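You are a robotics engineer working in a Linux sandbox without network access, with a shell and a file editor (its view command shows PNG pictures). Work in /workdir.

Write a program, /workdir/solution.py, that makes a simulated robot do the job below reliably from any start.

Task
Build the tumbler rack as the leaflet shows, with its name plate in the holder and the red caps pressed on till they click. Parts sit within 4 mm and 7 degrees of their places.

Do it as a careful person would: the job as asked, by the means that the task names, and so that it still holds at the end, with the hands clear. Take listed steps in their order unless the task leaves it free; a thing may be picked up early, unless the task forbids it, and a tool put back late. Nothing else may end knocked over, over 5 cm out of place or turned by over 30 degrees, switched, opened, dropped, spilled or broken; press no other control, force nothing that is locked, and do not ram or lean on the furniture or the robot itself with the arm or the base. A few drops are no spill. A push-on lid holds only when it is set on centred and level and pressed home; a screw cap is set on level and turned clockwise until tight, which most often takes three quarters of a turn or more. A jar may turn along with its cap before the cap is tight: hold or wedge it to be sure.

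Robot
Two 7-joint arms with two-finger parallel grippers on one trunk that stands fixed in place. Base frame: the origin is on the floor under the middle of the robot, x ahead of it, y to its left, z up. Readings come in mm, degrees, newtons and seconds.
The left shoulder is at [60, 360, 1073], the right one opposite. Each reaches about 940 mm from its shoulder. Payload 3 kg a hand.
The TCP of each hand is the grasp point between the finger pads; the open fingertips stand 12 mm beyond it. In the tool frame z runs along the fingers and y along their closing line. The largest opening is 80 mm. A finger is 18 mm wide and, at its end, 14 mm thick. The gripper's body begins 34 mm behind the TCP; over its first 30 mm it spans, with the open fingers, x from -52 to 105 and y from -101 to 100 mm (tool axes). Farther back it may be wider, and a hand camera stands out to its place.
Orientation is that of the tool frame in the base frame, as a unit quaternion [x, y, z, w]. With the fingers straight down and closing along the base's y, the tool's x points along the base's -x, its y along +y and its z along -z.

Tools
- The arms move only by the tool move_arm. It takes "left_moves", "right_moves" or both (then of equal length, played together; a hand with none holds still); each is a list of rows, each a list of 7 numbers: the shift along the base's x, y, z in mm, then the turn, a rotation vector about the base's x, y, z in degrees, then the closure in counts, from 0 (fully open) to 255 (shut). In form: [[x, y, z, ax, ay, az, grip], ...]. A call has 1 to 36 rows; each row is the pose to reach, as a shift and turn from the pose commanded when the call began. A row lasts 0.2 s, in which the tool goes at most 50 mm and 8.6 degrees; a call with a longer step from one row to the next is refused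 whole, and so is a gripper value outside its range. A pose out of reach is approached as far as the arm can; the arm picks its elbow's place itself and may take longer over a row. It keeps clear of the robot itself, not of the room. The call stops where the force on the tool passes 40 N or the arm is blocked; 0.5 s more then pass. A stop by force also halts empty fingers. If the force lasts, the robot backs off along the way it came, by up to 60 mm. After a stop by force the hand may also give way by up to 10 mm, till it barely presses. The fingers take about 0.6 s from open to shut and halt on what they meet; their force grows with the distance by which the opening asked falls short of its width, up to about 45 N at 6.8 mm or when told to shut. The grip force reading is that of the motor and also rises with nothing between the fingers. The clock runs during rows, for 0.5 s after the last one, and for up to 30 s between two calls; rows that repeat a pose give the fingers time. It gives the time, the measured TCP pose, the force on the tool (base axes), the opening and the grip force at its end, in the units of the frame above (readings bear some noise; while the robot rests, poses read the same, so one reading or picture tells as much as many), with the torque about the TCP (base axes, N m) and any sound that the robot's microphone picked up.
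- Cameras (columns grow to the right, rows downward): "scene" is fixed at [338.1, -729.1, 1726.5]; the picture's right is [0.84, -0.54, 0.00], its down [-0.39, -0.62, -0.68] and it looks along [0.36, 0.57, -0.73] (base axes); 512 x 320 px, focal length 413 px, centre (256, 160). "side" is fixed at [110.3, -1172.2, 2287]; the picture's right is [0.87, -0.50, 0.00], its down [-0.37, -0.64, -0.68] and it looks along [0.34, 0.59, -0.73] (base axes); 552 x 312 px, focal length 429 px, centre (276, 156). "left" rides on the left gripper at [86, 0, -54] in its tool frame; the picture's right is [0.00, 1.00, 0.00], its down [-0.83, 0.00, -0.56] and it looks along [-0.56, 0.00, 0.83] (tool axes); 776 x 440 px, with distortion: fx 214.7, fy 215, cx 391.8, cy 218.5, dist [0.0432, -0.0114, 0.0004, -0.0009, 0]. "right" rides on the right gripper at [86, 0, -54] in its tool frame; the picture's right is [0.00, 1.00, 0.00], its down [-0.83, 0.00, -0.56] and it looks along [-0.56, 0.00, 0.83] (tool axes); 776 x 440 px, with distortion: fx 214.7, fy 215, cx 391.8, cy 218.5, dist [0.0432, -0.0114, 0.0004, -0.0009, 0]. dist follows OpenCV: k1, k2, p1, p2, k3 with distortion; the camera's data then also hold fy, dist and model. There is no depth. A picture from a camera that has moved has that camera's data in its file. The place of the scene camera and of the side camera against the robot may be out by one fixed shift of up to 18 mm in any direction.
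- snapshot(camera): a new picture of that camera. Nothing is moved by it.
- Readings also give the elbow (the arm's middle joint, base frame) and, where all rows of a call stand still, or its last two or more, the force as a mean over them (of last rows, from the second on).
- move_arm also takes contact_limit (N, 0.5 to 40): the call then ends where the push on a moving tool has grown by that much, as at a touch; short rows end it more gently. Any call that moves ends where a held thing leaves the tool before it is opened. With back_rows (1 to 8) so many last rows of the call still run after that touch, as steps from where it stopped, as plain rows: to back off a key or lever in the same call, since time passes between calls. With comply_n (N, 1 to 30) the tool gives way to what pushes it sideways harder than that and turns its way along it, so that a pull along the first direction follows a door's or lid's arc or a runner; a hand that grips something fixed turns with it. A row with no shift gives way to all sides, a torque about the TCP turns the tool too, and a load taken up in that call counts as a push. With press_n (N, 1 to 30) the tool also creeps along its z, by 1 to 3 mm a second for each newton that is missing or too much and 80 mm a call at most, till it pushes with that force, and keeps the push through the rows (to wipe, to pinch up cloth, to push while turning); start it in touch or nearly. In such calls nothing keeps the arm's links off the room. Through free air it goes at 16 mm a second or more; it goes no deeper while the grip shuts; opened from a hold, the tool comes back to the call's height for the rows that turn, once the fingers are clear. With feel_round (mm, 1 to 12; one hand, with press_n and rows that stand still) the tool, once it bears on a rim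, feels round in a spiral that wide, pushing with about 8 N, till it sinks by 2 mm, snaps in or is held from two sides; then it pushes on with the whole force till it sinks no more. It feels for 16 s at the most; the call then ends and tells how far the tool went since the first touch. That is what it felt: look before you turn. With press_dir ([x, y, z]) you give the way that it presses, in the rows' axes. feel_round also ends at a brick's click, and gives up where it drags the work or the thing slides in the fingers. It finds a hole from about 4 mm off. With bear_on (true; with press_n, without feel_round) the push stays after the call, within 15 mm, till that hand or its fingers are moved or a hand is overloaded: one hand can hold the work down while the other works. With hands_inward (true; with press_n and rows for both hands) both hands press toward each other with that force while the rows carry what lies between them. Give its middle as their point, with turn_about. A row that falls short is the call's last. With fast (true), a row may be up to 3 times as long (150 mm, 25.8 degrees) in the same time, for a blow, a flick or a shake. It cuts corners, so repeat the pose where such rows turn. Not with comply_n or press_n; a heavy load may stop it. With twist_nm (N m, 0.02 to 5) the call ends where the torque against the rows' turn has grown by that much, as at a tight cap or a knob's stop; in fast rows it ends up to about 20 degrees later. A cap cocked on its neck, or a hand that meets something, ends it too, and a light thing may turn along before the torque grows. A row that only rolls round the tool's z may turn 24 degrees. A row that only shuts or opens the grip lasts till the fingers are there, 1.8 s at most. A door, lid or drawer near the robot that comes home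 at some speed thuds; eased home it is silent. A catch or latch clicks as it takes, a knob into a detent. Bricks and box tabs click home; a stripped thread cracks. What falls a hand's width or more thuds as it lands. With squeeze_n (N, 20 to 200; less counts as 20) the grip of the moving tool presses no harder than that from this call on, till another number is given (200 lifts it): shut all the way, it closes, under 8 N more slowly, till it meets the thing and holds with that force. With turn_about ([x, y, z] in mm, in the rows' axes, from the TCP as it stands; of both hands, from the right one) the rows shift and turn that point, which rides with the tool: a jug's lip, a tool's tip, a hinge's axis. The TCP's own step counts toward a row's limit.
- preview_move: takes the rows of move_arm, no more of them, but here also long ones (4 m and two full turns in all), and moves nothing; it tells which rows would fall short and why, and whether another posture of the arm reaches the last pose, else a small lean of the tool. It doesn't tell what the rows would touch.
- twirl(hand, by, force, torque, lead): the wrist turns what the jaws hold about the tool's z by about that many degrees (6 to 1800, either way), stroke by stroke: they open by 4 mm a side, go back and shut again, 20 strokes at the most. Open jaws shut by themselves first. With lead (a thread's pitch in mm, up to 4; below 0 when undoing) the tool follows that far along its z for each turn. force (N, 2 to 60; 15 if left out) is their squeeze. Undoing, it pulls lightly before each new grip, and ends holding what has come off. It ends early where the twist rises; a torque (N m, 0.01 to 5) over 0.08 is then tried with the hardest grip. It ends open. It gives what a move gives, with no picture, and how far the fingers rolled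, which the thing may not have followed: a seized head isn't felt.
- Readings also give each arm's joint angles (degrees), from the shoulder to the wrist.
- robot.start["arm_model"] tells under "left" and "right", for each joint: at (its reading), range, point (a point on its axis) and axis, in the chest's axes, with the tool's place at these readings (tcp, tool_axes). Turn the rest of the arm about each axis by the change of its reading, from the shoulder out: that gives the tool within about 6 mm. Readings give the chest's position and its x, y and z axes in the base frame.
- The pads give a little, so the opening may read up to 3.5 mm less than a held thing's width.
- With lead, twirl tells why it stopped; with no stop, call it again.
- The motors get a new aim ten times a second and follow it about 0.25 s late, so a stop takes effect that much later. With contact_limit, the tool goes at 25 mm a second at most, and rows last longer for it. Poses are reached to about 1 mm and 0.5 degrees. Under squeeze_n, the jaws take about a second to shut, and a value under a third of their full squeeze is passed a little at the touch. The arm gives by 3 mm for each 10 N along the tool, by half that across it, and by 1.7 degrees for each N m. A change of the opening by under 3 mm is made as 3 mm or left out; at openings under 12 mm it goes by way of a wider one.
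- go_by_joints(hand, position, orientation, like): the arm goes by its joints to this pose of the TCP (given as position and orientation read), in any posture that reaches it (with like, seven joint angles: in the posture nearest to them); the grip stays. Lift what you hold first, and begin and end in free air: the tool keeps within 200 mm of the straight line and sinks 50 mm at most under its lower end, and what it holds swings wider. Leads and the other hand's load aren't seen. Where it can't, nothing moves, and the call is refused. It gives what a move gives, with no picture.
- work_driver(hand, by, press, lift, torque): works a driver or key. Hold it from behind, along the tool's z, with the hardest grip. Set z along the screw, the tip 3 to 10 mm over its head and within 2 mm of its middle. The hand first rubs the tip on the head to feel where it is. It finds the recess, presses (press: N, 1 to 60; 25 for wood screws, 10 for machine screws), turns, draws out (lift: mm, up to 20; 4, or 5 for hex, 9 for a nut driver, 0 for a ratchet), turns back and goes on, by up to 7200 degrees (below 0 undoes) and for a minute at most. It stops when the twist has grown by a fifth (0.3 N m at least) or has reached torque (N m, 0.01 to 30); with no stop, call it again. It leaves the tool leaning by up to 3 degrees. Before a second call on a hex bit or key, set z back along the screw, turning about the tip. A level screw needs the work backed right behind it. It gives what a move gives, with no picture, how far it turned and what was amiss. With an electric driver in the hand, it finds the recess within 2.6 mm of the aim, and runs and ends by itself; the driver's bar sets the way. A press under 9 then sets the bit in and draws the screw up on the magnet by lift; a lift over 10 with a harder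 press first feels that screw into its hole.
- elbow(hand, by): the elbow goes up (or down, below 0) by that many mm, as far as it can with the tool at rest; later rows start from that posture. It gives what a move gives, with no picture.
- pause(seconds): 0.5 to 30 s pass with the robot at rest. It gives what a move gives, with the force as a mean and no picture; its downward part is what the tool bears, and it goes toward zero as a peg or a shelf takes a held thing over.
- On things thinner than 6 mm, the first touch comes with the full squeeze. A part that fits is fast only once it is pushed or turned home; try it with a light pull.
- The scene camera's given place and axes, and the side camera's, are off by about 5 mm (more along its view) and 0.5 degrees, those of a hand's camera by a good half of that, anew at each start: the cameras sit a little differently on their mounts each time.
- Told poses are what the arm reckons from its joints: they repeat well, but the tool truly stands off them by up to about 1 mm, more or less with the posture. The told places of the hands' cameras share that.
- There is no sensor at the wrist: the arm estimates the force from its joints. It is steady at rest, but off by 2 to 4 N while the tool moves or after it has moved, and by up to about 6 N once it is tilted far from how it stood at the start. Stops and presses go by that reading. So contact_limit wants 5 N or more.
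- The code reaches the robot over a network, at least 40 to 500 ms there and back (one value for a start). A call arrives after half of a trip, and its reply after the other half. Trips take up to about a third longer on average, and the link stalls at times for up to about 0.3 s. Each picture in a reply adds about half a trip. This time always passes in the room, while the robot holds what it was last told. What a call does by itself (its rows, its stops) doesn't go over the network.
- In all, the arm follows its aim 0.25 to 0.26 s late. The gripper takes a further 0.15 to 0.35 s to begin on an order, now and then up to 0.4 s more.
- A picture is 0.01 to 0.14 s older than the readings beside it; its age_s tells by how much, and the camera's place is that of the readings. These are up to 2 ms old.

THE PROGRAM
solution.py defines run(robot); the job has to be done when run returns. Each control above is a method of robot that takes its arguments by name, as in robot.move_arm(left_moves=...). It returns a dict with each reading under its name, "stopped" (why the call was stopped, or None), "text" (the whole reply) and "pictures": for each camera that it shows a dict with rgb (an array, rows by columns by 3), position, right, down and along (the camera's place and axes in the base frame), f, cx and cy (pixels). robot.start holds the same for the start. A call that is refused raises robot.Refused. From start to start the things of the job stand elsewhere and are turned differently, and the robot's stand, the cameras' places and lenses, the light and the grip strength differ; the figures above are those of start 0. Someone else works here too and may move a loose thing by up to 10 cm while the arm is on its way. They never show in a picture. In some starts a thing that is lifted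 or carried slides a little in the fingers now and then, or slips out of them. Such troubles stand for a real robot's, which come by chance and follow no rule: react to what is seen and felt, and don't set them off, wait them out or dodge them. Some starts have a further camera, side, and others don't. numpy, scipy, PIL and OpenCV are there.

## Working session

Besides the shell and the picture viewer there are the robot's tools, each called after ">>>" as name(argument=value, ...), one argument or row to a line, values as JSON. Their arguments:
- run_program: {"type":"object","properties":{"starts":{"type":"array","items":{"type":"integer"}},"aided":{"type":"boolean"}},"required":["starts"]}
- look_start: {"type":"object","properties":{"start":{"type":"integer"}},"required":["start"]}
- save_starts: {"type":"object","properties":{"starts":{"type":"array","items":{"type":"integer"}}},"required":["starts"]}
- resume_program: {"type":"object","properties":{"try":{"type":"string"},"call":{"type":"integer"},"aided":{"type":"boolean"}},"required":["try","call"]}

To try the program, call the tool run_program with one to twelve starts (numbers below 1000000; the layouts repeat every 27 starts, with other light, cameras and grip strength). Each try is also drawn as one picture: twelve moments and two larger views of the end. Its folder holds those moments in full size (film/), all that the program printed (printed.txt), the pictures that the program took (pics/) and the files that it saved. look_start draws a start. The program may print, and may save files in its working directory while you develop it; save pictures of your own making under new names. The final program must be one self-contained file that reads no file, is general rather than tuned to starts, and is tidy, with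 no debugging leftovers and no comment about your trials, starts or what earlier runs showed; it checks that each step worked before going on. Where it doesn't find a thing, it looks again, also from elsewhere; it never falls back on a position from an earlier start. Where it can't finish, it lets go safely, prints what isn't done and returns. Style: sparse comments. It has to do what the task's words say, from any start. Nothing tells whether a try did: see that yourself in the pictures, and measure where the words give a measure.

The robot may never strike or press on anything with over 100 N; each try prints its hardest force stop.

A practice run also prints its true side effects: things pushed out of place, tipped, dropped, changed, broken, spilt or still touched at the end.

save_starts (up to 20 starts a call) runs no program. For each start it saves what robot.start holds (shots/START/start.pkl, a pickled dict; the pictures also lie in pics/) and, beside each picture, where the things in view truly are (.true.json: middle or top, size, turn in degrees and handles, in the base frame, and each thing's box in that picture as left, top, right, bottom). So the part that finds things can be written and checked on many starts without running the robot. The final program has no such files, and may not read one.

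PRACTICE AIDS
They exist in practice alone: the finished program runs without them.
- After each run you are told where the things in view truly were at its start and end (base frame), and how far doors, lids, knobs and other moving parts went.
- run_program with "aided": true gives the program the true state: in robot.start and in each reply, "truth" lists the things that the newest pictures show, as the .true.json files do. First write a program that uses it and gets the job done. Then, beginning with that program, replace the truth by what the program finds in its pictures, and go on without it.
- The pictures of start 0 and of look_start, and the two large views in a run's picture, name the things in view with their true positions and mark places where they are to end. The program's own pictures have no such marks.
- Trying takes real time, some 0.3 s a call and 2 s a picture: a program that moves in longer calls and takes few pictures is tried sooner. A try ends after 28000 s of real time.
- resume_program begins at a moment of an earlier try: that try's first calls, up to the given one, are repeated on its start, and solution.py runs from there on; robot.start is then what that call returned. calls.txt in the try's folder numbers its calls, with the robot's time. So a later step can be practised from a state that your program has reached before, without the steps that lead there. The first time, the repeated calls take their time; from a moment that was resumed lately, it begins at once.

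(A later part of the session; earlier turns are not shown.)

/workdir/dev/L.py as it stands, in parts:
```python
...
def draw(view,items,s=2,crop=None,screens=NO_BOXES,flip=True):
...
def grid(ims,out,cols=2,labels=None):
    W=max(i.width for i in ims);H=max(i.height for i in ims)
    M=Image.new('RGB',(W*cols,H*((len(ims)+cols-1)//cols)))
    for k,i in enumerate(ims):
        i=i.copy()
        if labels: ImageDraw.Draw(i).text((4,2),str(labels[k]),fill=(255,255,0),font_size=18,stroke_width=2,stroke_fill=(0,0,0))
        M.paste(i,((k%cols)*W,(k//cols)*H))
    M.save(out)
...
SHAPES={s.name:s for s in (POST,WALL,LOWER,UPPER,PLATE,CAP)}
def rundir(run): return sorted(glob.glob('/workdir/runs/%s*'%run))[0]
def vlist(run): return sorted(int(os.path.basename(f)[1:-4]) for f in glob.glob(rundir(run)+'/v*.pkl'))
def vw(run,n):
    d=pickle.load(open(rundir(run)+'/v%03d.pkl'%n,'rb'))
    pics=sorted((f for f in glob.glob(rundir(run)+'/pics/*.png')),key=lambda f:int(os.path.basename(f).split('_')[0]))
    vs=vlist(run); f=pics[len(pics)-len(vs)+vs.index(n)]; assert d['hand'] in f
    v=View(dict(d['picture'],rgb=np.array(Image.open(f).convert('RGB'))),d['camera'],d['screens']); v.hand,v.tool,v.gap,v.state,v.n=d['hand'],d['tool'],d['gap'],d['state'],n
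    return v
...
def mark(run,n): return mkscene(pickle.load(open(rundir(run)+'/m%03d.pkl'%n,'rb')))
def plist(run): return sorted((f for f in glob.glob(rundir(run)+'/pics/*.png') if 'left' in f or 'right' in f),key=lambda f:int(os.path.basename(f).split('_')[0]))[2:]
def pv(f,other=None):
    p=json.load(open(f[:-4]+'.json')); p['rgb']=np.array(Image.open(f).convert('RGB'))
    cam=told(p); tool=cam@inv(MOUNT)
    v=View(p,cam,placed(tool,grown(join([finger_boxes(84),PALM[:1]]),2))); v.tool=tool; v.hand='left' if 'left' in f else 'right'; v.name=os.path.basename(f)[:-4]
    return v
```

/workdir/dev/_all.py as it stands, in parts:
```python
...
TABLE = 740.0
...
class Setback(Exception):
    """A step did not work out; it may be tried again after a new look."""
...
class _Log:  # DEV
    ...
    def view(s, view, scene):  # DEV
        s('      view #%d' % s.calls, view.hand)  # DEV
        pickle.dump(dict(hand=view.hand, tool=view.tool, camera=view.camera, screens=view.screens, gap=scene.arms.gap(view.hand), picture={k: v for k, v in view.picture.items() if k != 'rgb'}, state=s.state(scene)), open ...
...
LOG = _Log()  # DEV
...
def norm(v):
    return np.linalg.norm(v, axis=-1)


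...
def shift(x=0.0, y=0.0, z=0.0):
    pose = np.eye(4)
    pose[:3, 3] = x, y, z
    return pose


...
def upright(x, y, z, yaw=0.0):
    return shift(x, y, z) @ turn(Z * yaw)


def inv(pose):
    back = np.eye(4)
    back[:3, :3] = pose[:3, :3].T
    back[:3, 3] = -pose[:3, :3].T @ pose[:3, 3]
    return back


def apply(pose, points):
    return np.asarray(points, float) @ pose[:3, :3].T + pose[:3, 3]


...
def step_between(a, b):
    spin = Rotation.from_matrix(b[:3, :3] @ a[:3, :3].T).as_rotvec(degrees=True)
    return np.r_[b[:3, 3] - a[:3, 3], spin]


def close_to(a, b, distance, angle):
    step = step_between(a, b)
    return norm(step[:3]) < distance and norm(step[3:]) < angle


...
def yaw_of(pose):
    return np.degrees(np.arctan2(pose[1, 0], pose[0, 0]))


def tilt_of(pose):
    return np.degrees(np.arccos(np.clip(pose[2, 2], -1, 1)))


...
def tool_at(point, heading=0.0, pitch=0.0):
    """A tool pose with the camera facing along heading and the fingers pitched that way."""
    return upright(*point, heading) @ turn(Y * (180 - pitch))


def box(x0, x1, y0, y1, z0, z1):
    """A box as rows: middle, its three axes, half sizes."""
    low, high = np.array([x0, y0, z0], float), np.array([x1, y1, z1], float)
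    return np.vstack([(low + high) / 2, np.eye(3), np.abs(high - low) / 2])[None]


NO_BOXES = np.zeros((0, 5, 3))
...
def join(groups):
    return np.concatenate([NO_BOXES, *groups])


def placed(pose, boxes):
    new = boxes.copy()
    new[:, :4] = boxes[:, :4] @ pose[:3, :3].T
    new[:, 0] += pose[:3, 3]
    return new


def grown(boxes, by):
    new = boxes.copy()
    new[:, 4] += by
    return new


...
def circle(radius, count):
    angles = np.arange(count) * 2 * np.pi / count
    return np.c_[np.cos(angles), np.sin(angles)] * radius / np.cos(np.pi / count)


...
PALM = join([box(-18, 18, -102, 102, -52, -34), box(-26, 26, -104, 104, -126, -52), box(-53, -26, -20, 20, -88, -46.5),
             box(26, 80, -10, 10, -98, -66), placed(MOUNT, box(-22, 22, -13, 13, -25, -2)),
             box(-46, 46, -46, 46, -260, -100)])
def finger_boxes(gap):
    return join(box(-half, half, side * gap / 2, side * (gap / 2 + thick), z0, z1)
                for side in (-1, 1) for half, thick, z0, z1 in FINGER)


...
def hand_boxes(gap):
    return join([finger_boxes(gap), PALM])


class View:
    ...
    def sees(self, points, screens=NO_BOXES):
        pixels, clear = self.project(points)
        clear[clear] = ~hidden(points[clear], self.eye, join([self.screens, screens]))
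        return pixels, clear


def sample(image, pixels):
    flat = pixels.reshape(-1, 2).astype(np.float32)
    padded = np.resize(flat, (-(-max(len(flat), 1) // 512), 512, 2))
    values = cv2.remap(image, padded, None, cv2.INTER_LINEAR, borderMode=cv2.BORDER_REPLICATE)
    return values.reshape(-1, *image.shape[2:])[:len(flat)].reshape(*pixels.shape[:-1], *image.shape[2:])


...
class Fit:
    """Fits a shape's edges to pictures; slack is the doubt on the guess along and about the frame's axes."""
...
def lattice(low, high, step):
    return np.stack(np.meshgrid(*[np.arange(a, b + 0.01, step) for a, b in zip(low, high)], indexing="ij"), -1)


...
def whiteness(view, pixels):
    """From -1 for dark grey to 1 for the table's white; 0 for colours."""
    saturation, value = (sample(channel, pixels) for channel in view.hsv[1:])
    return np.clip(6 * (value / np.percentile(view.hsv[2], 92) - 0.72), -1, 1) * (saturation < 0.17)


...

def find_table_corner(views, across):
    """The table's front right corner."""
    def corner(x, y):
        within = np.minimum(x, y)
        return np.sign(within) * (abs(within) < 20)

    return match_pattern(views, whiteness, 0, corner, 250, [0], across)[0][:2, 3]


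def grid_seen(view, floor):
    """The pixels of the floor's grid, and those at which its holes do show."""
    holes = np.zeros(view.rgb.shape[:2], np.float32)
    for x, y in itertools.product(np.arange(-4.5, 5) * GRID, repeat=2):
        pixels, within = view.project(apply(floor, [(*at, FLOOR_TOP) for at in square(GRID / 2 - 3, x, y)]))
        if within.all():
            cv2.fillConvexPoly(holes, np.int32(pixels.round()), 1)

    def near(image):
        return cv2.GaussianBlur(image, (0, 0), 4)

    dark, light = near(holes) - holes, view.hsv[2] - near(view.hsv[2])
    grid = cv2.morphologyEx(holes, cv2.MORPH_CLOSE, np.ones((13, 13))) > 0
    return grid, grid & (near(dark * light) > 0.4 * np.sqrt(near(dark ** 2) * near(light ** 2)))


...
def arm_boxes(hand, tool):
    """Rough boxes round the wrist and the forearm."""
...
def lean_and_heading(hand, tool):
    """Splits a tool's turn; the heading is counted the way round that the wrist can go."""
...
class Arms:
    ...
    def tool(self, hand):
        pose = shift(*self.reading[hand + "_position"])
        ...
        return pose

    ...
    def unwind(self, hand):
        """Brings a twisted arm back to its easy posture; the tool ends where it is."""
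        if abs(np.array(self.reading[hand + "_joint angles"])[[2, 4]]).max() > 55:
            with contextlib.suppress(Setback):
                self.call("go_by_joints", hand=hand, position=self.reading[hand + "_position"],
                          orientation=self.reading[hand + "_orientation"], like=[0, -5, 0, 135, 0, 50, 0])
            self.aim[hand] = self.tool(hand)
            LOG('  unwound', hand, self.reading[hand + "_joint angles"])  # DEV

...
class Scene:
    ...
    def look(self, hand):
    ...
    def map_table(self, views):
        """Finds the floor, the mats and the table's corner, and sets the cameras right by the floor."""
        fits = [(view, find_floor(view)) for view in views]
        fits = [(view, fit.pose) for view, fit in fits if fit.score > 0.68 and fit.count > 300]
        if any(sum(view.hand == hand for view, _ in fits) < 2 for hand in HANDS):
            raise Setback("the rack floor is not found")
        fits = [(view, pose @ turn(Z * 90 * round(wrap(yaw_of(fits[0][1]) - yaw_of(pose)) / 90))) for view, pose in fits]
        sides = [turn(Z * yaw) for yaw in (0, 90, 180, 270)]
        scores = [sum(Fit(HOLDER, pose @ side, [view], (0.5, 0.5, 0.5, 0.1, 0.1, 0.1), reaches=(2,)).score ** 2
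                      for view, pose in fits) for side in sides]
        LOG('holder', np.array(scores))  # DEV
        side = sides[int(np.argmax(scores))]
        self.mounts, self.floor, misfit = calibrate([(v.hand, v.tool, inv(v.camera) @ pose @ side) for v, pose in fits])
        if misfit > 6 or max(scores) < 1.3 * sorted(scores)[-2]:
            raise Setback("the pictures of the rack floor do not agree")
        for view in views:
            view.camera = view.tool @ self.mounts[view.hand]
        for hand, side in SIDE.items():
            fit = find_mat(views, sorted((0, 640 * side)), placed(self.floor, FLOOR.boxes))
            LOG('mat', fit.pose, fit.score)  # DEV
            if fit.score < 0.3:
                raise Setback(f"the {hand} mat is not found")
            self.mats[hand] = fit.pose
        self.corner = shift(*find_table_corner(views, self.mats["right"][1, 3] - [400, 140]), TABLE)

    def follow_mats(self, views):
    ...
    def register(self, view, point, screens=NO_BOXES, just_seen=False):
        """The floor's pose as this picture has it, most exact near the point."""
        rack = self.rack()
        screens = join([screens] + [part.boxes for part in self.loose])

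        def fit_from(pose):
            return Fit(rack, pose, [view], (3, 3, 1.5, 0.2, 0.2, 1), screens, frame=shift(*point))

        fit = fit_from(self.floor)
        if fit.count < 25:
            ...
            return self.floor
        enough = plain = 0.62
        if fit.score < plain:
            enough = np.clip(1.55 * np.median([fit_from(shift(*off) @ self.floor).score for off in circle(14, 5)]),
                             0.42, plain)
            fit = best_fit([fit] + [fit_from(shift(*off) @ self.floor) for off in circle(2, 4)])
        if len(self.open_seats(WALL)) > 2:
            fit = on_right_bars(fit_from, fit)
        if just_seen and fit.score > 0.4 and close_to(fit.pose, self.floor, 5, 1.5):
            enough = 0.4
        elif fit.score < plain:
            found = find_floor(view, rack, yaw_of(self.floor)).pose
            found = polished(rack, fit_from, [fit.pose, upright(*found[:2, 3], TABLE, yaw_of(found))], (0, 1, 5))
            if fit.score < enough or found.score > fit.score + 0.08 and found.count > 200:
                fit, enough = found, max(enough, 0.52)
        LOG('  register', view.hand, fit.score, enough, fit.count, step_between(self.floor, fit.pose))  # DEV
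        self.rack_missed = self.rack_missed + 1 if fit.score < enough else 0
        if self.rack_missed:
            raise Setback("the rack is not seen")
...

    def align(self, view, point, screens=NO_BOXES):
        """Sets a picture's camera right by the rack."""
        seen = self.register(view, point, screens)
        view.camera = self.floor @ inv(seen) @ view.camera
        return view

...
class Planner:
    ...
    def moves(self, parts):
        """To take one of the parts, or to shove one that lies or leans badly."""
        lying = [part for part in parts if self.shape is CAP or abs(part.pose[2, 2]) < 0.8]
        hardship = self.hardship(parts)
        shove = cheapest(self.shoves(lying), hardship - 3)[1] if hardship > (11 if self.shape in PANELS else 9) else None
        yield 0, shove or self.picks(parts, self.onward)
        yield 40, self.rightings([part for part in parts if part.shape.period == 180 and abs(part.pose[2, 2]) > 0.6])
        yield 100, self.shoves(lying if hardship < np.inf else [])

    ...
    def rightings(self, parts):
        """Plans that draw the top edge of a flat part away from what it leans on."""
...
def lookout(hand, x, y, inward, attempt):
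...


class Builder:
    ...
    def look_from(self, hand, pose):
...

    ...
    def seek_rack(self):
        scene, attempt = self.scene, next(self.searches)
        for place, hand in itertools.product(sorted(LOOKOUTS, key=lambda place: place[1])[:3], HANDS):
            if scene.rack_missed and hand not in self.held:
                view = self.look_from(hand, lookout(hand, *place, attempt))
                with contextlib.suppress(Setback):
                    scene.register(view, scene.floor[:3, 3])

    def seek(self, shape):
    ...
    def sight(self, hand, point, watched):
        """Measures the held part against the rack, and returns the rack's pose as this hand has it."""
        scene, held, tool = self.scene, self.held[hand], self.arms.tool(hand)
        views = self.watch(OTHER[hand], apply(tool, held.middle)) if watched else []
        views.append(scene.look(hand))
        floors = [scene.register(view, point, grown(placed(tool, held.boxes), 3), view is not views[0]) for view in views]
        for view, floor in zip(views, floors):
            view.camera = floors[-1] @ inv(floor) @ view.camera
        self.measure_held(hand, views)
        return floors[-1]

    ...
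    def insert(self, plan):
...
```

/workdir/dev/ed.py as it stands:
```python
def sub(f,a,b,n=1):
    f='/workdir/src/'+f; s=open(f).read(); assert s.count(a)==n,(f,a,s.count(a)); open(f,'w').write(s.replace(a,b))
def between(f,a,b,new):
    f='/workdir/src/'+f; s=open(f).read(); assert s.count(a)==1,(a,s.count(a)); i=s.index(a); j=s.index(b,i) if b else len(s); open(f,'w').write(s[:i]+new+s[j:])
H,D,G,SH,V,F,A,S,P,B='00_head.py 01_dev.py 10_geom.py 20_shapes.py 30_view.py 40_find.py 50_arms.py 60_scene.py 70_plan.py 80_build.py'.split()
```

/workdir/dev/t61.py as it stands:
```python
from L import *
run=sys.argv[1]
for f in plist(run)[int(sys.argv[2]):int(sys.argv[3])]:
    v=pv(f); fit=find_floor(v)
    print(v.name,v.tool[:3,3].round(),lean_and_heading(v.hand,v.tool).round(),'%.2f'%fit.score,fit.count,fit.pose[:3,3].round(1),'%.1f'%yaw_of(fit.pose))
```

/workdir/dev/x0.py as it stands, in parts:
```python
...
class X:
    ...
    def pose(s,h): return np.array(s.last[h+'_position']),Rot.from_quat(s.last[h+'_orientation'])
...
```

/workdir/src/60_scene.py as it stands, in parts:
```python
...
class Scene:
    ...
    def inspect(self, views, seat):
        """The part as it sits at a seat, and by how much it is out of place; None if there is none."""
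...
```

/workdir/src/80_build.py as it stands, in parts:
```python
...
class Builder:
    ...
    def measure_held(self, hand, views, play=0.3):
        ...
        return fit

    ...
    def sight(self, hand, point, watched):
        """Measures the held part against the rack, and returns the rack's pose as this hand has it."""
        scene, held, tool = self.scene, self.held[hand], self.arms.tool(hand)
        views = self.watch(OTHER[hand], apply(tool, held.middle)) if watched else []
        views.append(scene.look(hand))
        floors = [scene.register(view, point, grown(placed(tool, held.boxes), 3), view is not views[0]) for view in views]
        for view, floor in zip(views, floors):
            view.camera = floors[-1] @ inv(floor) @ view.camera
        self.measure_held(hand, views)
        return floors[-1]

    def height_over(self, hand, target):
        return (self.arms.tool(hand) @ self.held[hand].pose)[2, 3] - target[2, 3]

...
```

```bash
cd /workdir/dev && cat > t62.py <<'E'
from L import *
class A: pass
def survey(run):
    if vlist(run): vs=[vw(run,n) for n in vlist(run)[:8]]
    else:
        vs=[pv(f) for f in plist(run)[:8]]
        for a,b in zip(vs,[vs[i^1] for i in range(8)]): a.screens=join([a.screens,placed(b.tool,hand_boxes(80.)),arm_boxes(b.hand,b.tool)])
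    sc=Scene(None); sc.map_table(vs); return sc,vs
if __name__=='__main__':
  ims=[]
  for run in sys.argv[1:]:
    sc,vs=survey(run); print(run,sc.corner[:3,3],sc.floor[:3,3])
    pts=lattice((440,-720,TABLE),(1020,720,TABLE),2.0)[:,:,0]
    im=0;rgb=0;n=0
    for v in vs:
        px,c=v.sees(pts); im=im+whiteness(v,px)*c; rgb=rgb+sample(v.rgb,px)*c[...,None]; n=n+c
    ims+=[Image.fromarray(np.uint8(rgb/np.maximum(n,1)[...,None])[::-1,::-1]),Image.fromarray(np.uint8(np.clip(128+im*20,0,255))[::-1,::-1]).convert('RGB')]
  grid(ims,'/workdir/v/a.png',2)
E
python3 t62.py 034_start223 034_start421 034_start165 2>&1 | grep 034; python3 t61.py 034_start251 8 30
```

```text
034_start223 [ 544.   -496.62  740.  ] [781.26  24.67 739.88]
034_start421 [ 544.   -497.15  740.  ] [778.49  23.11 740.08]
034_start165 [ 546.   -497.26  740.  ] [782.48  24.66 740.07]
017_right [743. -44. 886.] [-0.  0.  0.  5.] 0.86 631 [784.  -42.5 738.9] 4.1
020_right [744. -44. 777.] [-0.  0.  0.  5.] 0.79 375 [783.8 -42.2 738.5] 4.1
024_right [656.   1. 887.] [ 0. -0.  0. -0.] 0.87 631 [711.9  -9.5 739.6] -0.7
028_left [670.  -8. 887.] [ 0. -0.  0. -0.] 0.83 640 [714.   -8.9 734.7] -0.3
032_left [670.  -8. 777.] [ 0. -0.  0. -0.] 0.31 218 [784.2  10.6 737.8] -0.3
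035_left [654.   2. 887.] [ 0.  0. -0.  0.] 0.82 634 [706.   -4.6 735.6] 0.0
041_right [ 686. -336.  846.] [-0.  0.  0. 90.] 0.66 272 [705.6  -4.5 740. ] -0.4
054_left [330.  -4. 852.] [ -0. -30.   0.  -0.] 0.38 506 [706.8  -4.6 738.3] -0.1
055_right [562.  -5. 817.] [ 0. -0.  0. 90.] 0.87 455 [703.7  -4.9 738.3] -0.3
057_right [562.  -5. 852.] [ 0. -0.  0. 90.] 0.89 566 [703.8  -4.7 739. ] -0.3
066_left [331.  -4. 851.] [  0. -30.   0.  -0.] 0.37 496 [704.1  -4.9 738.1] -0.2
067_right [563.  -3. 817.] [ 1. -0.  0. 90.] 0.85 452 [703.6  -4.9 738.2] -0.3
069_right [562.  -4. 852.] [ 1. -0.  0. 90.] 0.90 558 [703.6  -4.6 738.5] -0.3
073_left [588.  19. 998.] [-0.  0.  0. -0.] 0.84 668 [705.7  -4.8 735. ] 0.0
083_left [329.  -4. 851.] [  0. -30.   0.  -0.] 0.37 500 [705.8  -4.4 737.9] -0.1
084_right [562.  -3. 816.] [ 1.  0. -0. 90.] 0.87 453 [703.8  -5.  738.1] -0.3
087_right [561.  -3. 852.] [ 1.  0. -0. 90.] 0.90 549 [703.4  -4.5 738.3] -0.3
095_left [329.  -4. 851.] [  0. -30.   0.   0.] 0.36 489 [703.4  -4.6 738.5] -0.1
096_right [562.  -3. 817.] [ 2. -0.  0. 90.] 0.86 454 [703.7  -5.1 738.2] -0.3
098_right [562.  -4. 851.] [ 2.  0. -0. 90.] 0.90 551 [703.5  -4.6 738.2] -0.3
102_left [ 569.   20. 1010.] [ 0. -0.  0. -0.] 0.83 668 [705.7  -4.4 735.1] 0.0
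112_left [330.  -4. 852.] [  0. -30.   0.   0.] 0.37 499 [703.9  -4.2 738.4] -0.1
```

View /workdir/v/a.png

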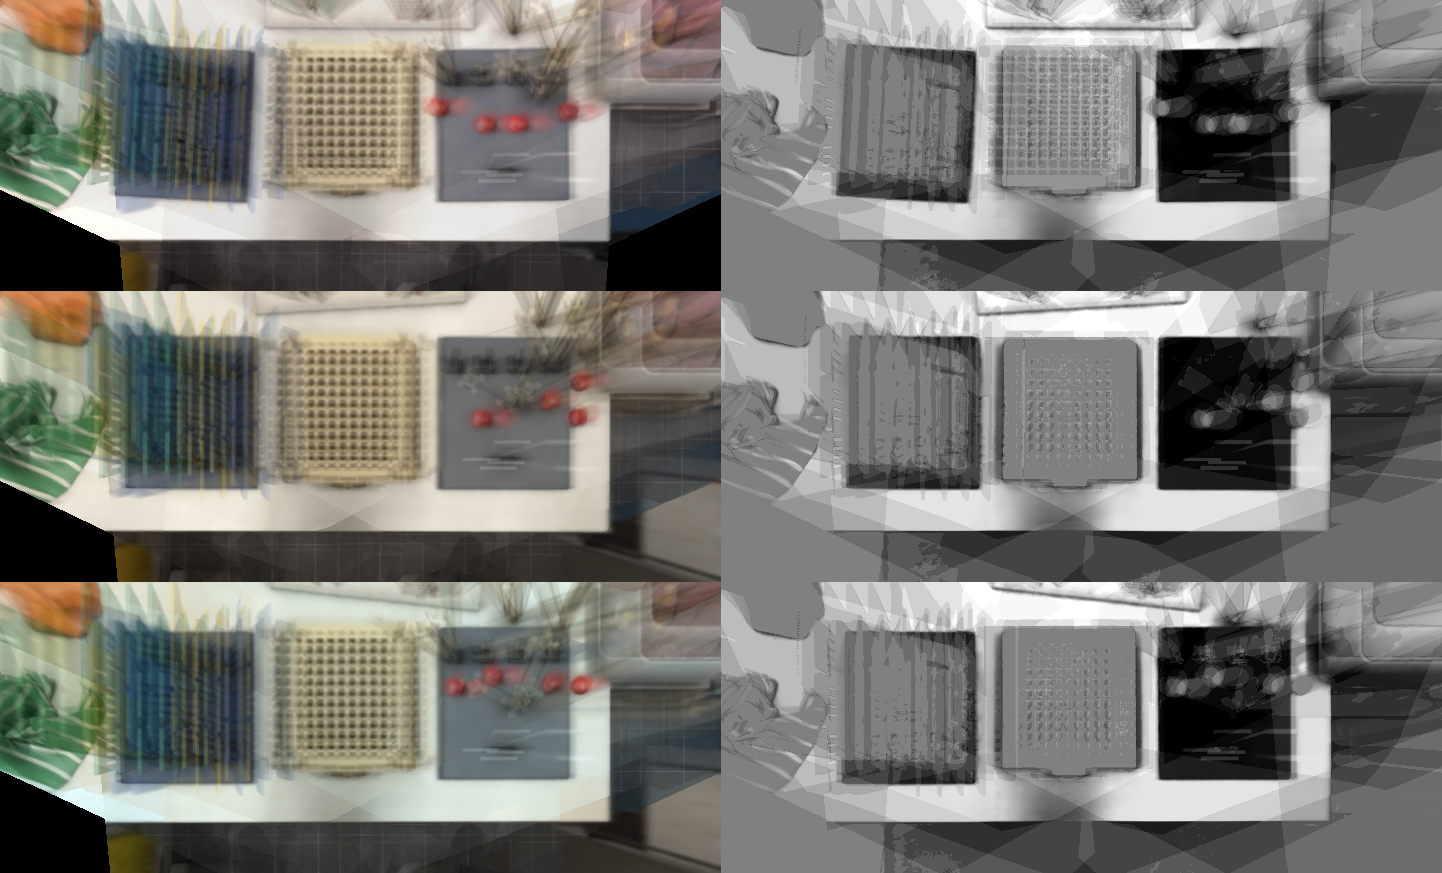

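```bash
cd /workdir/dev && cat > t63.py <<'E'
from t62 import *
for run in sys.argv[1:]:
    sc,vs=survey(run)
    across=sc.mats['right'][1,3]-[400,140]
    pts=lattice((440,across[0],TABLE),(1020,across[1],TABLE),2.0)[:,:,0]
    im=0
    for v in vs:
        px,c=v.sees(pts); im=im+whiteness(v,px)*c
    x,y,_=lattice((-250,-250,0),(250,250,0),2.0)[:,:,0].transpose(2,0,1)
    w=np.minimum(x,y); m=cv2.filter2D(np.float32(im),-1,np.float32(np.sign(w)*(abs(w)<20)),borderType=cv2.BORDER_CONSTANT)
    print(run,[(int(pts[i,0,0]),int(m[i].max())) for i in range(44,90,4)])
E
python3 t63.py 034_start223 034_start165 | grep 034
python3 - <<'E'
from L import *
for f in plist('034_start108')[8:]:
    v=pv(f); print(v.name,*v.tool[:3,3].round().astype(int),*lean_and_heading(v.hand,v.tool)[[0,1,3]].round().astype(int),end=' | ')
E
echo; cd ..; for f in runs/0[23]*/log.txt; do awk -v f=$f '/^PLAN/{p=1} p&&/^  register/&&!/blind/{s=$0; gsub(/[][]/," "); if ($6*$6+$7*$7>64) print f,s}' $f; done | cut -c1-150 | head -20
```

```text
034_start223 [(528, 5921), (536, 6627), (544, 6999), (552, 6917), (560, 6815), (568, 6913), (576, 6939), (584, 6915), (592, 6779), (600, 6607), (608, 6451), (616, 6376)]
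034_start165 [(528, 6911), (536, 7672), (544, 8381), (552, 8214), (560, 7942), (568, 7870), (576, 7892), (584, 7854), (592, 7672), (600, 7442), (608, 7248), (616, 7084)]
017_left 738 38 887 0 0 1 | 020_left 738 38 777 0 0 1 | 024_left 653 -1 888 0 0 0 | 030_right 686 -287 845 0 0 90 | 044_left 694 135 892 -21 21 -135 | 045_right 561 -1 819 0 0 91 | 051_right 561 -1 854 0 0 91 | 057_right 808 -310 887 14 -48 17 | 068_right 815 121 859 1 -50 1 | 074_right 814 122 892 1 -50 1 | 078_right 865 -194 886 0 -20 0 | 088_right 823 -114 858 0 -20 1 | 094_right 823 -114 893 0 -20 1 | 099_right 939 -355 877 -4 -30 -7 | 108_right 583 116 858 22 -21 46 | 114_right 582 117 891 21 -21 46 | 119_right 862 -449 861 -14 -16 -68 | 128_right 587 -127 844 40 1 91 | 134_left 402 -70 881 -8 -29 -15 | 135_right 588 -134 842 47 2 91 | 147_left 586 73 880 -30 0 -90 | 148_right 602 -119 843 -1 44 181 | 154_right 600 -117 877 -1 44 181 | 161_left 730 451 876 -1 -20 -3 | 173_right 638 -44 946 8 -29 15 | 174_left 819 66 927 -20 0 -89 | 180_left 817 68 899 -20 -1 -89 | 185_left 770 418 872 0 0 -3 | 198_right 704 -306 945 30 0 90 | 199_left 684 -115 926 0 0 1 | 204_left 685 -116 899 0 0 1 | 210_left 784 356 874 0 0 -4 | 222_right 702 -71 945 30 0 90 | 223_left 700 121 925 0 0 1 | 228_left 699 122 895 0 0 1 | 234_left 787 386 873 0 0 -4 | 246_right 394 0 946 0 -30 0 | 247_left 582 1 925 0 0 -89 | 252_left 583 1 896 1 0 -89 | 258_left 783 324 872 0 0 -4 | 270_right 558 -48 944 8 -29 15 | 271_left 741 4 924 0 0 -89 | 276_left 740 4 895 0 0 -89 | 281_left 781 293 872 0 0 -4 | 293_right 480 -48 944 8 -29 15 | 294_left 661 3 923 0 0 -89 | 300_left 662 4 896 0 0 -89 | 305_left 778 262 871 0 0 -4 | 317_right 703 -228 944 30 0 90 | 318_left 701 -36 923 0 0 1 | 323_left 705 -35 895 0 0 1 | 328_left 777 232 871 0 0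 -4 | 339_right 703 -149 944 30 0 90 | 340_left 702 42 924 0 0 1 | 345_left 705 43 895 0 1 1 | 351_right 759 -437 817 -17 -25 -58 | 359_right 819 121 882 10 -37 16 | 369_right 775 -255 819 7 -8 45 | 377_right 822 -115 881 7 -7 46 | 386_right 775 -193 817 0 0 73 | 395_right 584 118 879 0 0 76 | 404_left 532 302 923 -29 -8 -75 | 405_right 583 117 879 -1 0 76 | 407_right 583 117 915 -1 0 76 | 415_left 531 302 922 -29 -8 -75 | 416_right 583 118 879 -2 1 76 | 418_right 583 118 915 -2 1 76 | 421_left 588 21 998 0 0 0 | 428_left 582 310 923 -30 0 -90 | 429_right 584 118 879 0 2 1 | 440_right 807 -369 818 0 0 -15 | 448_right 586 -118 878 0 0 -14 | 
runs/023_start59/log.txt   register left 0.56 0.61 288 [21.1  0.7  0.7 -0.1 -0.   0.3]
runs/025_start52/log.txt   register right 0.54 0.52 1422 [ -3.2 -63.8   1.3  -0.    0.    6. ]
runs/025_start52/log.txt   register right 0.55 0.52 1357 [ -5.4 -66.1   1.4   0.   -0.1   7.6]
runs/025_start52/log.txt   register right 0.52 0.52 1703 [-32.6 -56.3   0.5   0.2  -0.2  -3.9]
runs/026_start3/log.txt   register left 0.85 0.62 712 [19.8 -0.8 -0.3  0.   0.1  0.1]
```

```bash
cd /workdir/dev && cat > t64.py <<'E'
from t62 import *
run='034_start108'
sc,vs=survey(run)
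sc.floor=upright(702.5,3,740,yaw_of(sc.floor))
for s in sc.seats[:13]: s.filled=True
for s in sc.seats[13:]: s.filled=apply(sc.floor,s.middle)[0]>700
ims=[]
for f in plist(run):
    if os.path.basename(f)[:3] in ('377','395','404','405','415','416','428','429'):
        v=pv(f); v.camera=v.tool@sc.mounts[v.hand]
        if v.hand=='right': v.screens=placed(v.tool,grown(join([finger_boxes(37),PALM[:1],box(-17,17,-17,17,0,15)]),2))
        else:
            t=tool_at((583,117,879),76); v.screens=join([v.screens,placed(t,hand_boxes(33))])
        rack=sc.rack(); fit=Fit(rack,sc.floor,[v],(3,3,1.5,.2,.2,1),NO_BOXES,frame=shift(583,117,853))
        print(v.name,'%.2f'%fit.score,fit.count,step_between(sc.floor,fit.pose),np.median([Fit(rack,shift(*o)@sc.floor,[v],(3,3,1.5,.2,.2,1),NO_BOXES,frame=shift(583,117,853)).score for o in circle(14,5)]))
        if v.name[:3] in ('395','404','405','429'): ims.append(draw(v,[(rack,fit.pose)],1.1))
grid(ims,'/workdir/v/a.png',2)
E
python3 t64.py | tail -8; grep -n "" ../runs/034_start108/calls.txt | sed -n 312,335p | cut -d: -f2 | tr '\n' ';'
```

```text
377_right 0.67 769 [ 0.15 -0.48  0.09 -0.06 -0.12 -0.23] 0.1773449316916735
395_right 0.66 698 [-0.15  0.05  0.2   0.18  0.04  0.07] 0.18923545638536304
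404_left 0.59 1287 [-0.57 -0.61  0.23 -0.01 -0.07 -0.09] 0.41981823418348424
405_right 0.65 730 [-0.32 -0.34  0.17  0.17  0.08  0.06] 0.19464267546095573
415_left 0.59 1284 [-1.16 -0.76  0.14 -0.06  0.01 -0.16] 0.4133173777635584
416_right 0.65 719 [-0.17  0.13  0.27  0.16  0.06  0.08] 0.19654515890088145
428_left 0.60 1037 [-1.28 -0.27 -0.17  0.06  0.01 -0.12] 0.42072846061268654
429_right 0.73 859 [ 0.66 -0.03  0.63 -0.09  0.1   0.04] 0.2120346182990286
312 618.8 s move_arm;313 620.3 s move_arm;314 620.7 s preview_move;315 627.7 s move_arm;316 629.0 s move_arm;317 629.4 s snapshot;318 632.3 s move_arm;319 634.2 s move_arm;320 636.7 s move_arm;321 639.2 s move_arm;322 640.7 s move_arm;323 641.5 s preview_move;324 641.9 s preview_move;325 645.4 s move_arm;326 645.9 s snapshot;327 647.6 s move_arm;328 649.4 s move_arm;329 651.5 s move_arm;330 653.0 s move_arm;331 653.5 s preview_move;332 657.2 s move_arm;333 658.5 s move_arm;334 659.0 s snapshot;335 660.7 s move_arm;
```

View /workdir/v/a.png

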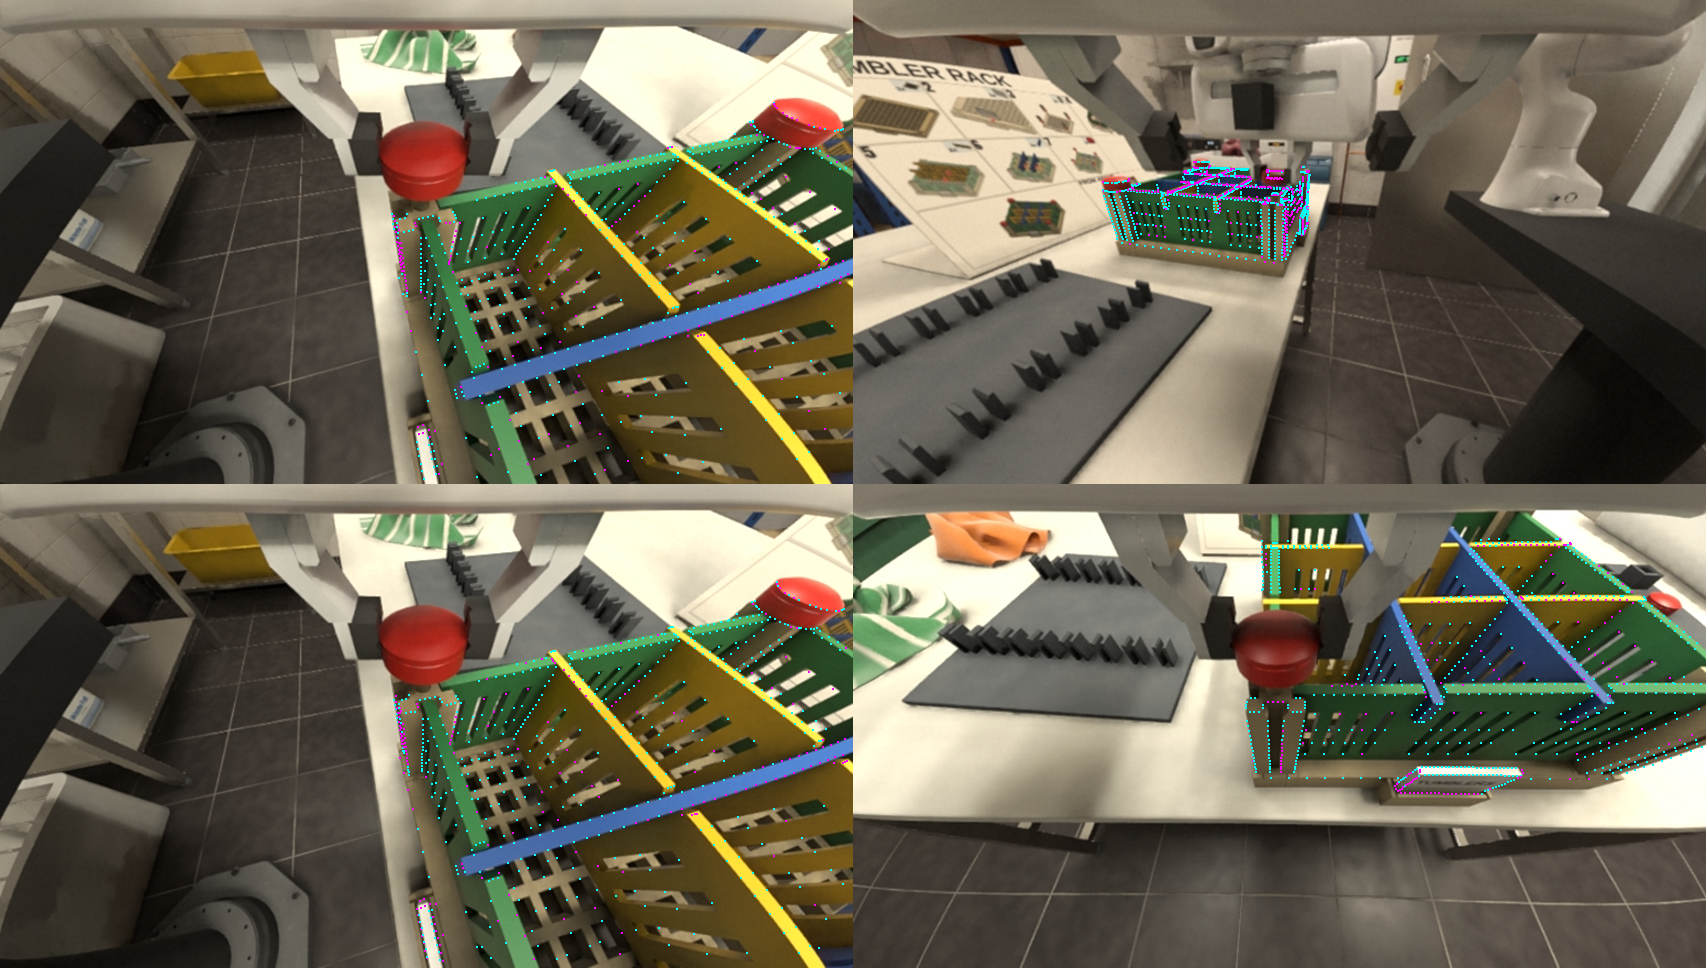

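```bash
cd /workdir && python3 - <<'E'
import sys; sys.path.insert(0,'/workdir/dev')
from ed import *
between(F,'def find_table_corner(','def grid_seen(','''def find_table_edge(views, mat, inward, along):
    """Where the table's white begins on the way in to a mat."""
    line = mat[:3, 3] - np.arange(400, 136, -2)[:, None] * inward
    seen = [(view, *view.sees(line[:, None] + np.arange(0, 200, 4)[:, None] * along)) for view in views]
    white = sum(whiteness(view, pixels) * clear for view, pixels, clear in seen).sum(1)
    return line[ndimage.gaussian_filter1d(white, 3, order=1).argmax()] @ inward


''')
sub(S,'''        self.corner = shift(*find_table_corner(views, self.mats["right"][1, 3] - [400, 140]), TABLE)
''','''        self.corner = shift(*[find_table_edge(views, self.mats["right"], *ways) for ways in ((X, -Y), (Y, -X))], TABLE)
''')
sub(S,'''        if just_seen and fit.score > 0.4 and close_to(fit.pose, self.floor, 5, 1.5):
            enough = 0.4
''','''        if just_seen and fit.score > 0.3 and close_to(fit.pose, self.floor, 5, 1.5):
            enough = 0.3
''')
sub(S,'''    def align(self, view, point, screens=NO_BOXES):
        """Sets a picture's camera right by the rack."""
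        seen = self.register(view, point, screens)
''','''    def shows_rack(self, view, point, screens=NO_BOXES):
        try:
            self.register(view, point, screens)
        except Setback:
            return False
        return True

    def align(self, view, point, screens):
        """Sets a picture's camera right by the rack, which has just been seen."""
        seen = self.register(view, point, screens, just_seen=True)
''')
sub(B,'''        floors = [scene.register(view, point, grown(placed(tool, held.boxes), 3), view is not views[0]) for view in views]
''','''        screens = grown(placed(tool, held.boxes), 3)
        just_seen = len(views) > 1 and any(scene.shows_rack(view, point, screens) for view in views[::-1])
        floors = [scene.register(view, point, screens, just_seen) for view in views]
''')
sub(B,'''                view = self.look_from(hand, lookout(hand, *place, attempt))
                with contextlib.suppress(Setback):
                    scene.register(view, scene.floor[:3, 3])
''','''                scene.shows_rack(self.look_from(hand, lookout(hand, *place, attempt)), scene.floor[:3, 3])
''')
sub(B,'''            with contextlib.suppress(Setback):
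                scene.register(min(views, key=lambda view: norm(view.eye - scene.floor[:3, 3])), scene.floor[:3, 3])
''','''            scene.shows_rack(min(views, key=lambda view: norm(view.eye - scene.floor[:3, 3])), scene.floor[:3, 3])
''')
sub(P,'''        yield 40, self.rightings([part for part in parts if part.shape.period == 180 and abs(part.pose[2, 2]) > 0.6])
''','''        yield 40, self.rightings([part for part in parts if self.shape.period == 180
                                  and abs(part.pose[2, 2]) > 0.6 and tilt_of(part.pose) > 6])
''')
E
cd dev; cat > t65.py <<'E'
from t62 import *
import contextlib,io
seen=set()
for d in sorted(glob.glob('/workdir/runs/0[1-9]*'),reverse=True):
    run=os.path.basename(d); s=run.split('start')[-1]
    if s in seen or 'start' not in run: continue
    try:
        with contextlib.redirect_stdout(io.StringIO()):
            if vlist(run) and os.path.exists(d+'/m012.pkl'):
                sc=mark(run,12); vs=[vw(run,n) for n in vlist(run)[:8]]
                for v in vs: v.camera=v.tool@sc.mounts[v.hand]
            elif run.startswith('034'): sc,vs=survey(run)
            else: continue
    except Exception as e: print(run,'err',repr(e)[:60]); continue
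    seen.add(s); out=[]
    for inward,along in ((X,-Y),(Y,-X)):
        mat=sc.mats['right']
        line = mat[:3, 3] - np.arange(400, 136, -2)[:, None] * inward
        sn = [(view, *view.sees(line[:, None] + np.arange(0, 200, 4)[:, None] * along)) for view in vs]
        white = sum(whiteness(view, pixels) * clear for view, pixels, clear in sn).sum(1)
        g=ndimage.gaussian_filter1d(white, 3, order=1); k=g.argmax(); second=g[abs(np.arange(len(g))-k)>9].max()
        out+=['%.0f (%.0f/%.0f)'%(line[k]@inward,g[k],second)]
    print(s,*out,end=' | ',flush=True)
E
sed -i 's#def rundir(run): return sorted#def rundir(run): return "/workdir/runs/"+run if os.path.isdir("/workdir/runs/"+run) else sorted#' L.py; python3 t65.py
```

```text
421 542 (37/2) -497 (43/2) | 393 539 (36/3) -497 (49/1) | 365 540 (38/2) -498 (40/1) | 337 541 (39/3) -497 (49/1) | 308 540 (38/3) -497 (46/1) | 279 543 (37/2) -497 (47/1) | 251 543 (23/4) -547 (36/1) | 223 541 (32/3) -497 (39/1) | 193 543 (45/3) -449 (49/3) | 165 544 (38/3) -497 (45/2) | 137 541 (30/3) -498 (38/3) | 108 543 (33/3) -498 (46/2) | 5 543 (23/4) -548 (39/1) | 23 543 (13/2) -597 (33/0) | 20 540 (37/3) -448 (39/3) | 2 540 (36/3) -497 (43/3) | 16 540 (37/3) -500 (39/3) | 14 540 (39/2) -498 (43/1) | 10 543 (28/3) -548 (37/1) | 1 541 (37/3) -499 (41/4) | 6 543 (29/2) -547 (40/1) | 24 541 (37/3) -497 (43/1) | 22 543 (29/3) -545 (36/2) | 21 541 (38/3) -498 (48/0) | 19 541 (43/3) -448 (43/5) | 17 540 (38/3) -499 (44/2) | 13 543 (38/2) -497 (45/2) | 0 543 (38/3) -497 (49/0) | 73 541 (43/3) -448 (49/2) | 7 543 (38/2) -497 (47/0) | 66 543 (43/2) -448 (39/1) | 4 543 (46/2) -446 (49/4) | 3 542 (33/3) -497 (41/2) | 18 542 (28/2) -548 (37/4) | 15 542 (35/3) -497 (44/1) | 11 543 (34/3) -497 (40/2) | 12 543 (41/3) -447 (41/2) | 9 542 (39/2)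 -497 (45/2) | 8 542 (24/3) -548 (36/2) | 86 543 (28/3) -547 (42/-0) | 77 543 (22/3) -597 (40/3) | 74 540 (44/3) -447 (44/2) | 64 543 (28/3) -549 (46/1) | 60 541 (31/2) -547 (34/1) | 55 541 (33/3) -499 (39/0) | 53 543 (36/1) -498 (21/0) | 59 541 (29/2) -547 (41/1) | 52 543 (31/3) -547 (45/1) | 39 541 (45/3) -447 (44/1) | 48 540 (39/3) -497 (41/1) | 32 543 (27/3) -547 (37/1) | 
```

```bash
cd /workdir && python3 - <<'E'
import sys; sys.path.insert(0,'/workdir/dev')
from ed import *
sub(S,'''            enough = 0.3
        elif fit.score < plain:
''','''            LOG('  register again', view.hand, fit.score, enough, fit.count, step_between(self.floor, fit.pose))  # DEV
            return fit.pose
        if fit.score < plain:
''')
sub(S,'''        """The floor's pose as this picture has it, most exact near the point."""''','''        """The floor's pose as this picture has it, most exact near the point; if just seen, a poor fit will do."""''')
sub(S,'''    def align(self, view, point, screens):
        """Sets a picture's camera right by the rack, which has just been seen."""
        seen = self.register(view, point, screens, just_seen=True)
        view.camera = self.floor @ inv(seen) @ view.camera
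        return view
''','''    def aligned(self, views, floor, point, screens):
        """Those of the pictures that show the rack, with their cameras set right by it."""
        for view in views:
            with contextlib.suppress(Setback):
                view.camera = floor @ inv(self.register(view, point, screens, just_seen=True)) @ view.camera
                yield view
''')
between(B,'        views.append(scene.look(hand))\n        screens','    def height_over','''        own, screens = scene.look(hand), grown(placed(tool, held.boxes), 3)
        if not any(scene.shows_rack(view, point, screens) for view in [own, *views]):
            raise Setback("the rack is not seen")
        floor = scene.register(own, point, screens, just_seen=True)
        self.measure_held(hand, [*scene.aligned(views, floor, point, screens), own])
        return floor

''')
E
grep -n "align" src/*.py; sed -n '/def verify/,/raise Setback/p' src/80_build.py
```

```text
src/40_find.py:308:    spin = Rotation.align_vectors([Y], [held[:3, :3] @ across])[0].as_rotvec(degrees=True)
src/60_scene.py:321:    def aligned(self, views, floor, point, screens):
src/70_plan.py:381:        square_on = turn(Rotation.align_vectors([Y], [between])[0].as_rotvec(degrees=True)) @ square_on
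src/80_build.py:308:        self.measure_held(hand, [*scene.aligned(views, floor, point, screens), own])
src/80_build.py:351:            views += [scene.align(view, point, room) for view in look()]
    def verify(self, hand, seat):
        scene, views = self.scene, []
        point, room = apply(scene.floor, seat.middle), placed(scene.floor, seat.boxes)
        for look in (lambda: [scene.look(hand)], lambda: self.watch(OTHER[hand], point)):
            views += [scene.align(view, point, room) for view in look()]
            part, off = scene.inspect(views, seat)
            if off < 3:
                seat.filled = True
                return
        scene.loose += [part] if part else []
        raise Setback(f"the {seat.shape.name} is not in its place")
```

```bash
cd /workdir && python3 - <<'E'
import sys; sys.path.insert(0,'/workdir/dev')
from ed import *
sub(S,'''    def aligned(self, views, floor, point, screens):''','''    def aligned(self, views, point, screens):''')
sub(S,'''                view.camera = floor @ inv(self.register(view, point, screens, just_seen=True)) @ view.camera
''','''                seen = self.register(view, point, screens, just_seen=True)
                view.camera = self.floor @ inv(seen) @ view.camera
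''')
sub(B,'''        self.measure_held(hand, [*scene.aligned(views, floor, point, screens), own])
''','''        views = list(scene.aligned(views, point, screens))
        for view in views:
            view.camera = floor @ inv(scene.floor) @ view.camera
        self.measure_held(hand, [*views, own])
''')
sub(B,'''            views += [scene.align(view, point, room) for view in look()]
            part, off = scene.inspect(views, seat)
''','''            views += scene.aligned(look(), point, room)
            part, off = scene.inspect(views, seat) if views else (None, np.inf)
''')
E
sed -n '/def sight/,/return floor/p' src/80_build.py; sed -n '/def register/,/def shows_rack/p' src/60_scene.py | cut -c1-130; python3 final.py; ./mk.sh
```

```text
    def sight(self, hand, point, watched):
        """Measures the held part against the rack, and returns the rack's pose as this hand has it."""
        scene, held, tool = self.scene, self.held[hand], self.arms.tool(hand)
        views = self.watch(OTHER[hand], apply(tool, held.middle)) if watched else []
        own, screens = scene.look(hand), grown(placed(tool, held.boxes), 3)
        if not any(scene.shows_rack(view, point, screens) for view in [own, *views]):
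            raise Setback("the rack is not seen")
        floor = scene.register(own, point, screens, just_seen=True)
        views = list(scene.aligned(views, point, screens))
        for view in views:
            view.camera = floor @ inv(scene.floor) @ view.camera
        self.measure_held(hand, [*views, own])
        return floor
    def register(self, view, point, screens=NO_BOXES, just_seen=False):
        """The floor's pose as this picture has it, most exact near the point; if just seen, a poor fit will do."""
        rack = self.rack()
        screens = join([screens] + [part.boxes for part in self.loose])

        def fit_from(pose):
            return Fit(rack, pose, [view], (3, 3, 1.5, 0.2, 0.2, 1), screens, frame=shift(*point))

        fit = fit_from(self.floor)
        if fit.count < 25:
            LOG('  register blind')  # DEV
            return self.floor
        enough = plain = 0.62
        if fit.score < plain:
            enough = np.clip(1.55 * np.median([fit_from(shift(*off) @ self.floor).score for off in circle(14, 5)]),
                             0.42, plain)
            fit = best_fit([fit] + [fit_from(shift(*off) @ self.floor) for off in circle(2, 4)])
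        if len(self.open_seats(WALL)) > 2:
            fit = on_right_bars(fit_from, fit)
        if just_seen and fit.score > 0.3 and close_to(fit.pose, self.floor, 5, 1.5):
            LOG('  register again', view.hand, fit.score, enough, fit.count, step_between(self.floor, fit.pose))  # DEV
            return fit.pose
        if fit.score < plain:
            found = find_floor(view, rack, yaw_of(self.floor)).pose
            found = polished(rack, fit_from, [fit.pose, upright(*found[:2, 3], TABLE, yaw_of(found))], (0, 1, 5))
            if fit.score < enough or found.score > fit.score + 0.08 and found.count > 200:
                fit, enough = found, max(enough, 0.52)
        LOG('  register', view.hand, fit.score, enough, fit.count, step_between(self.floor, fit.pose))  # DEV
        self.rack_missed = self.rack_missed + 1 if fit.score < enough else 0
        if self.rack_missed:
            raise Setback("the rack is not seen")
        at = apply(inv(fit.pose), point)
        self.floor = upright(*point[:2], TABLE, yaw_of(fit.pose)) @ shift(*-at[:2])
        return fit.pose

    def shows_rack(self, view, point, screens=NO_BOXES):
2201 lines; longest 125 ; over 125: 0
```

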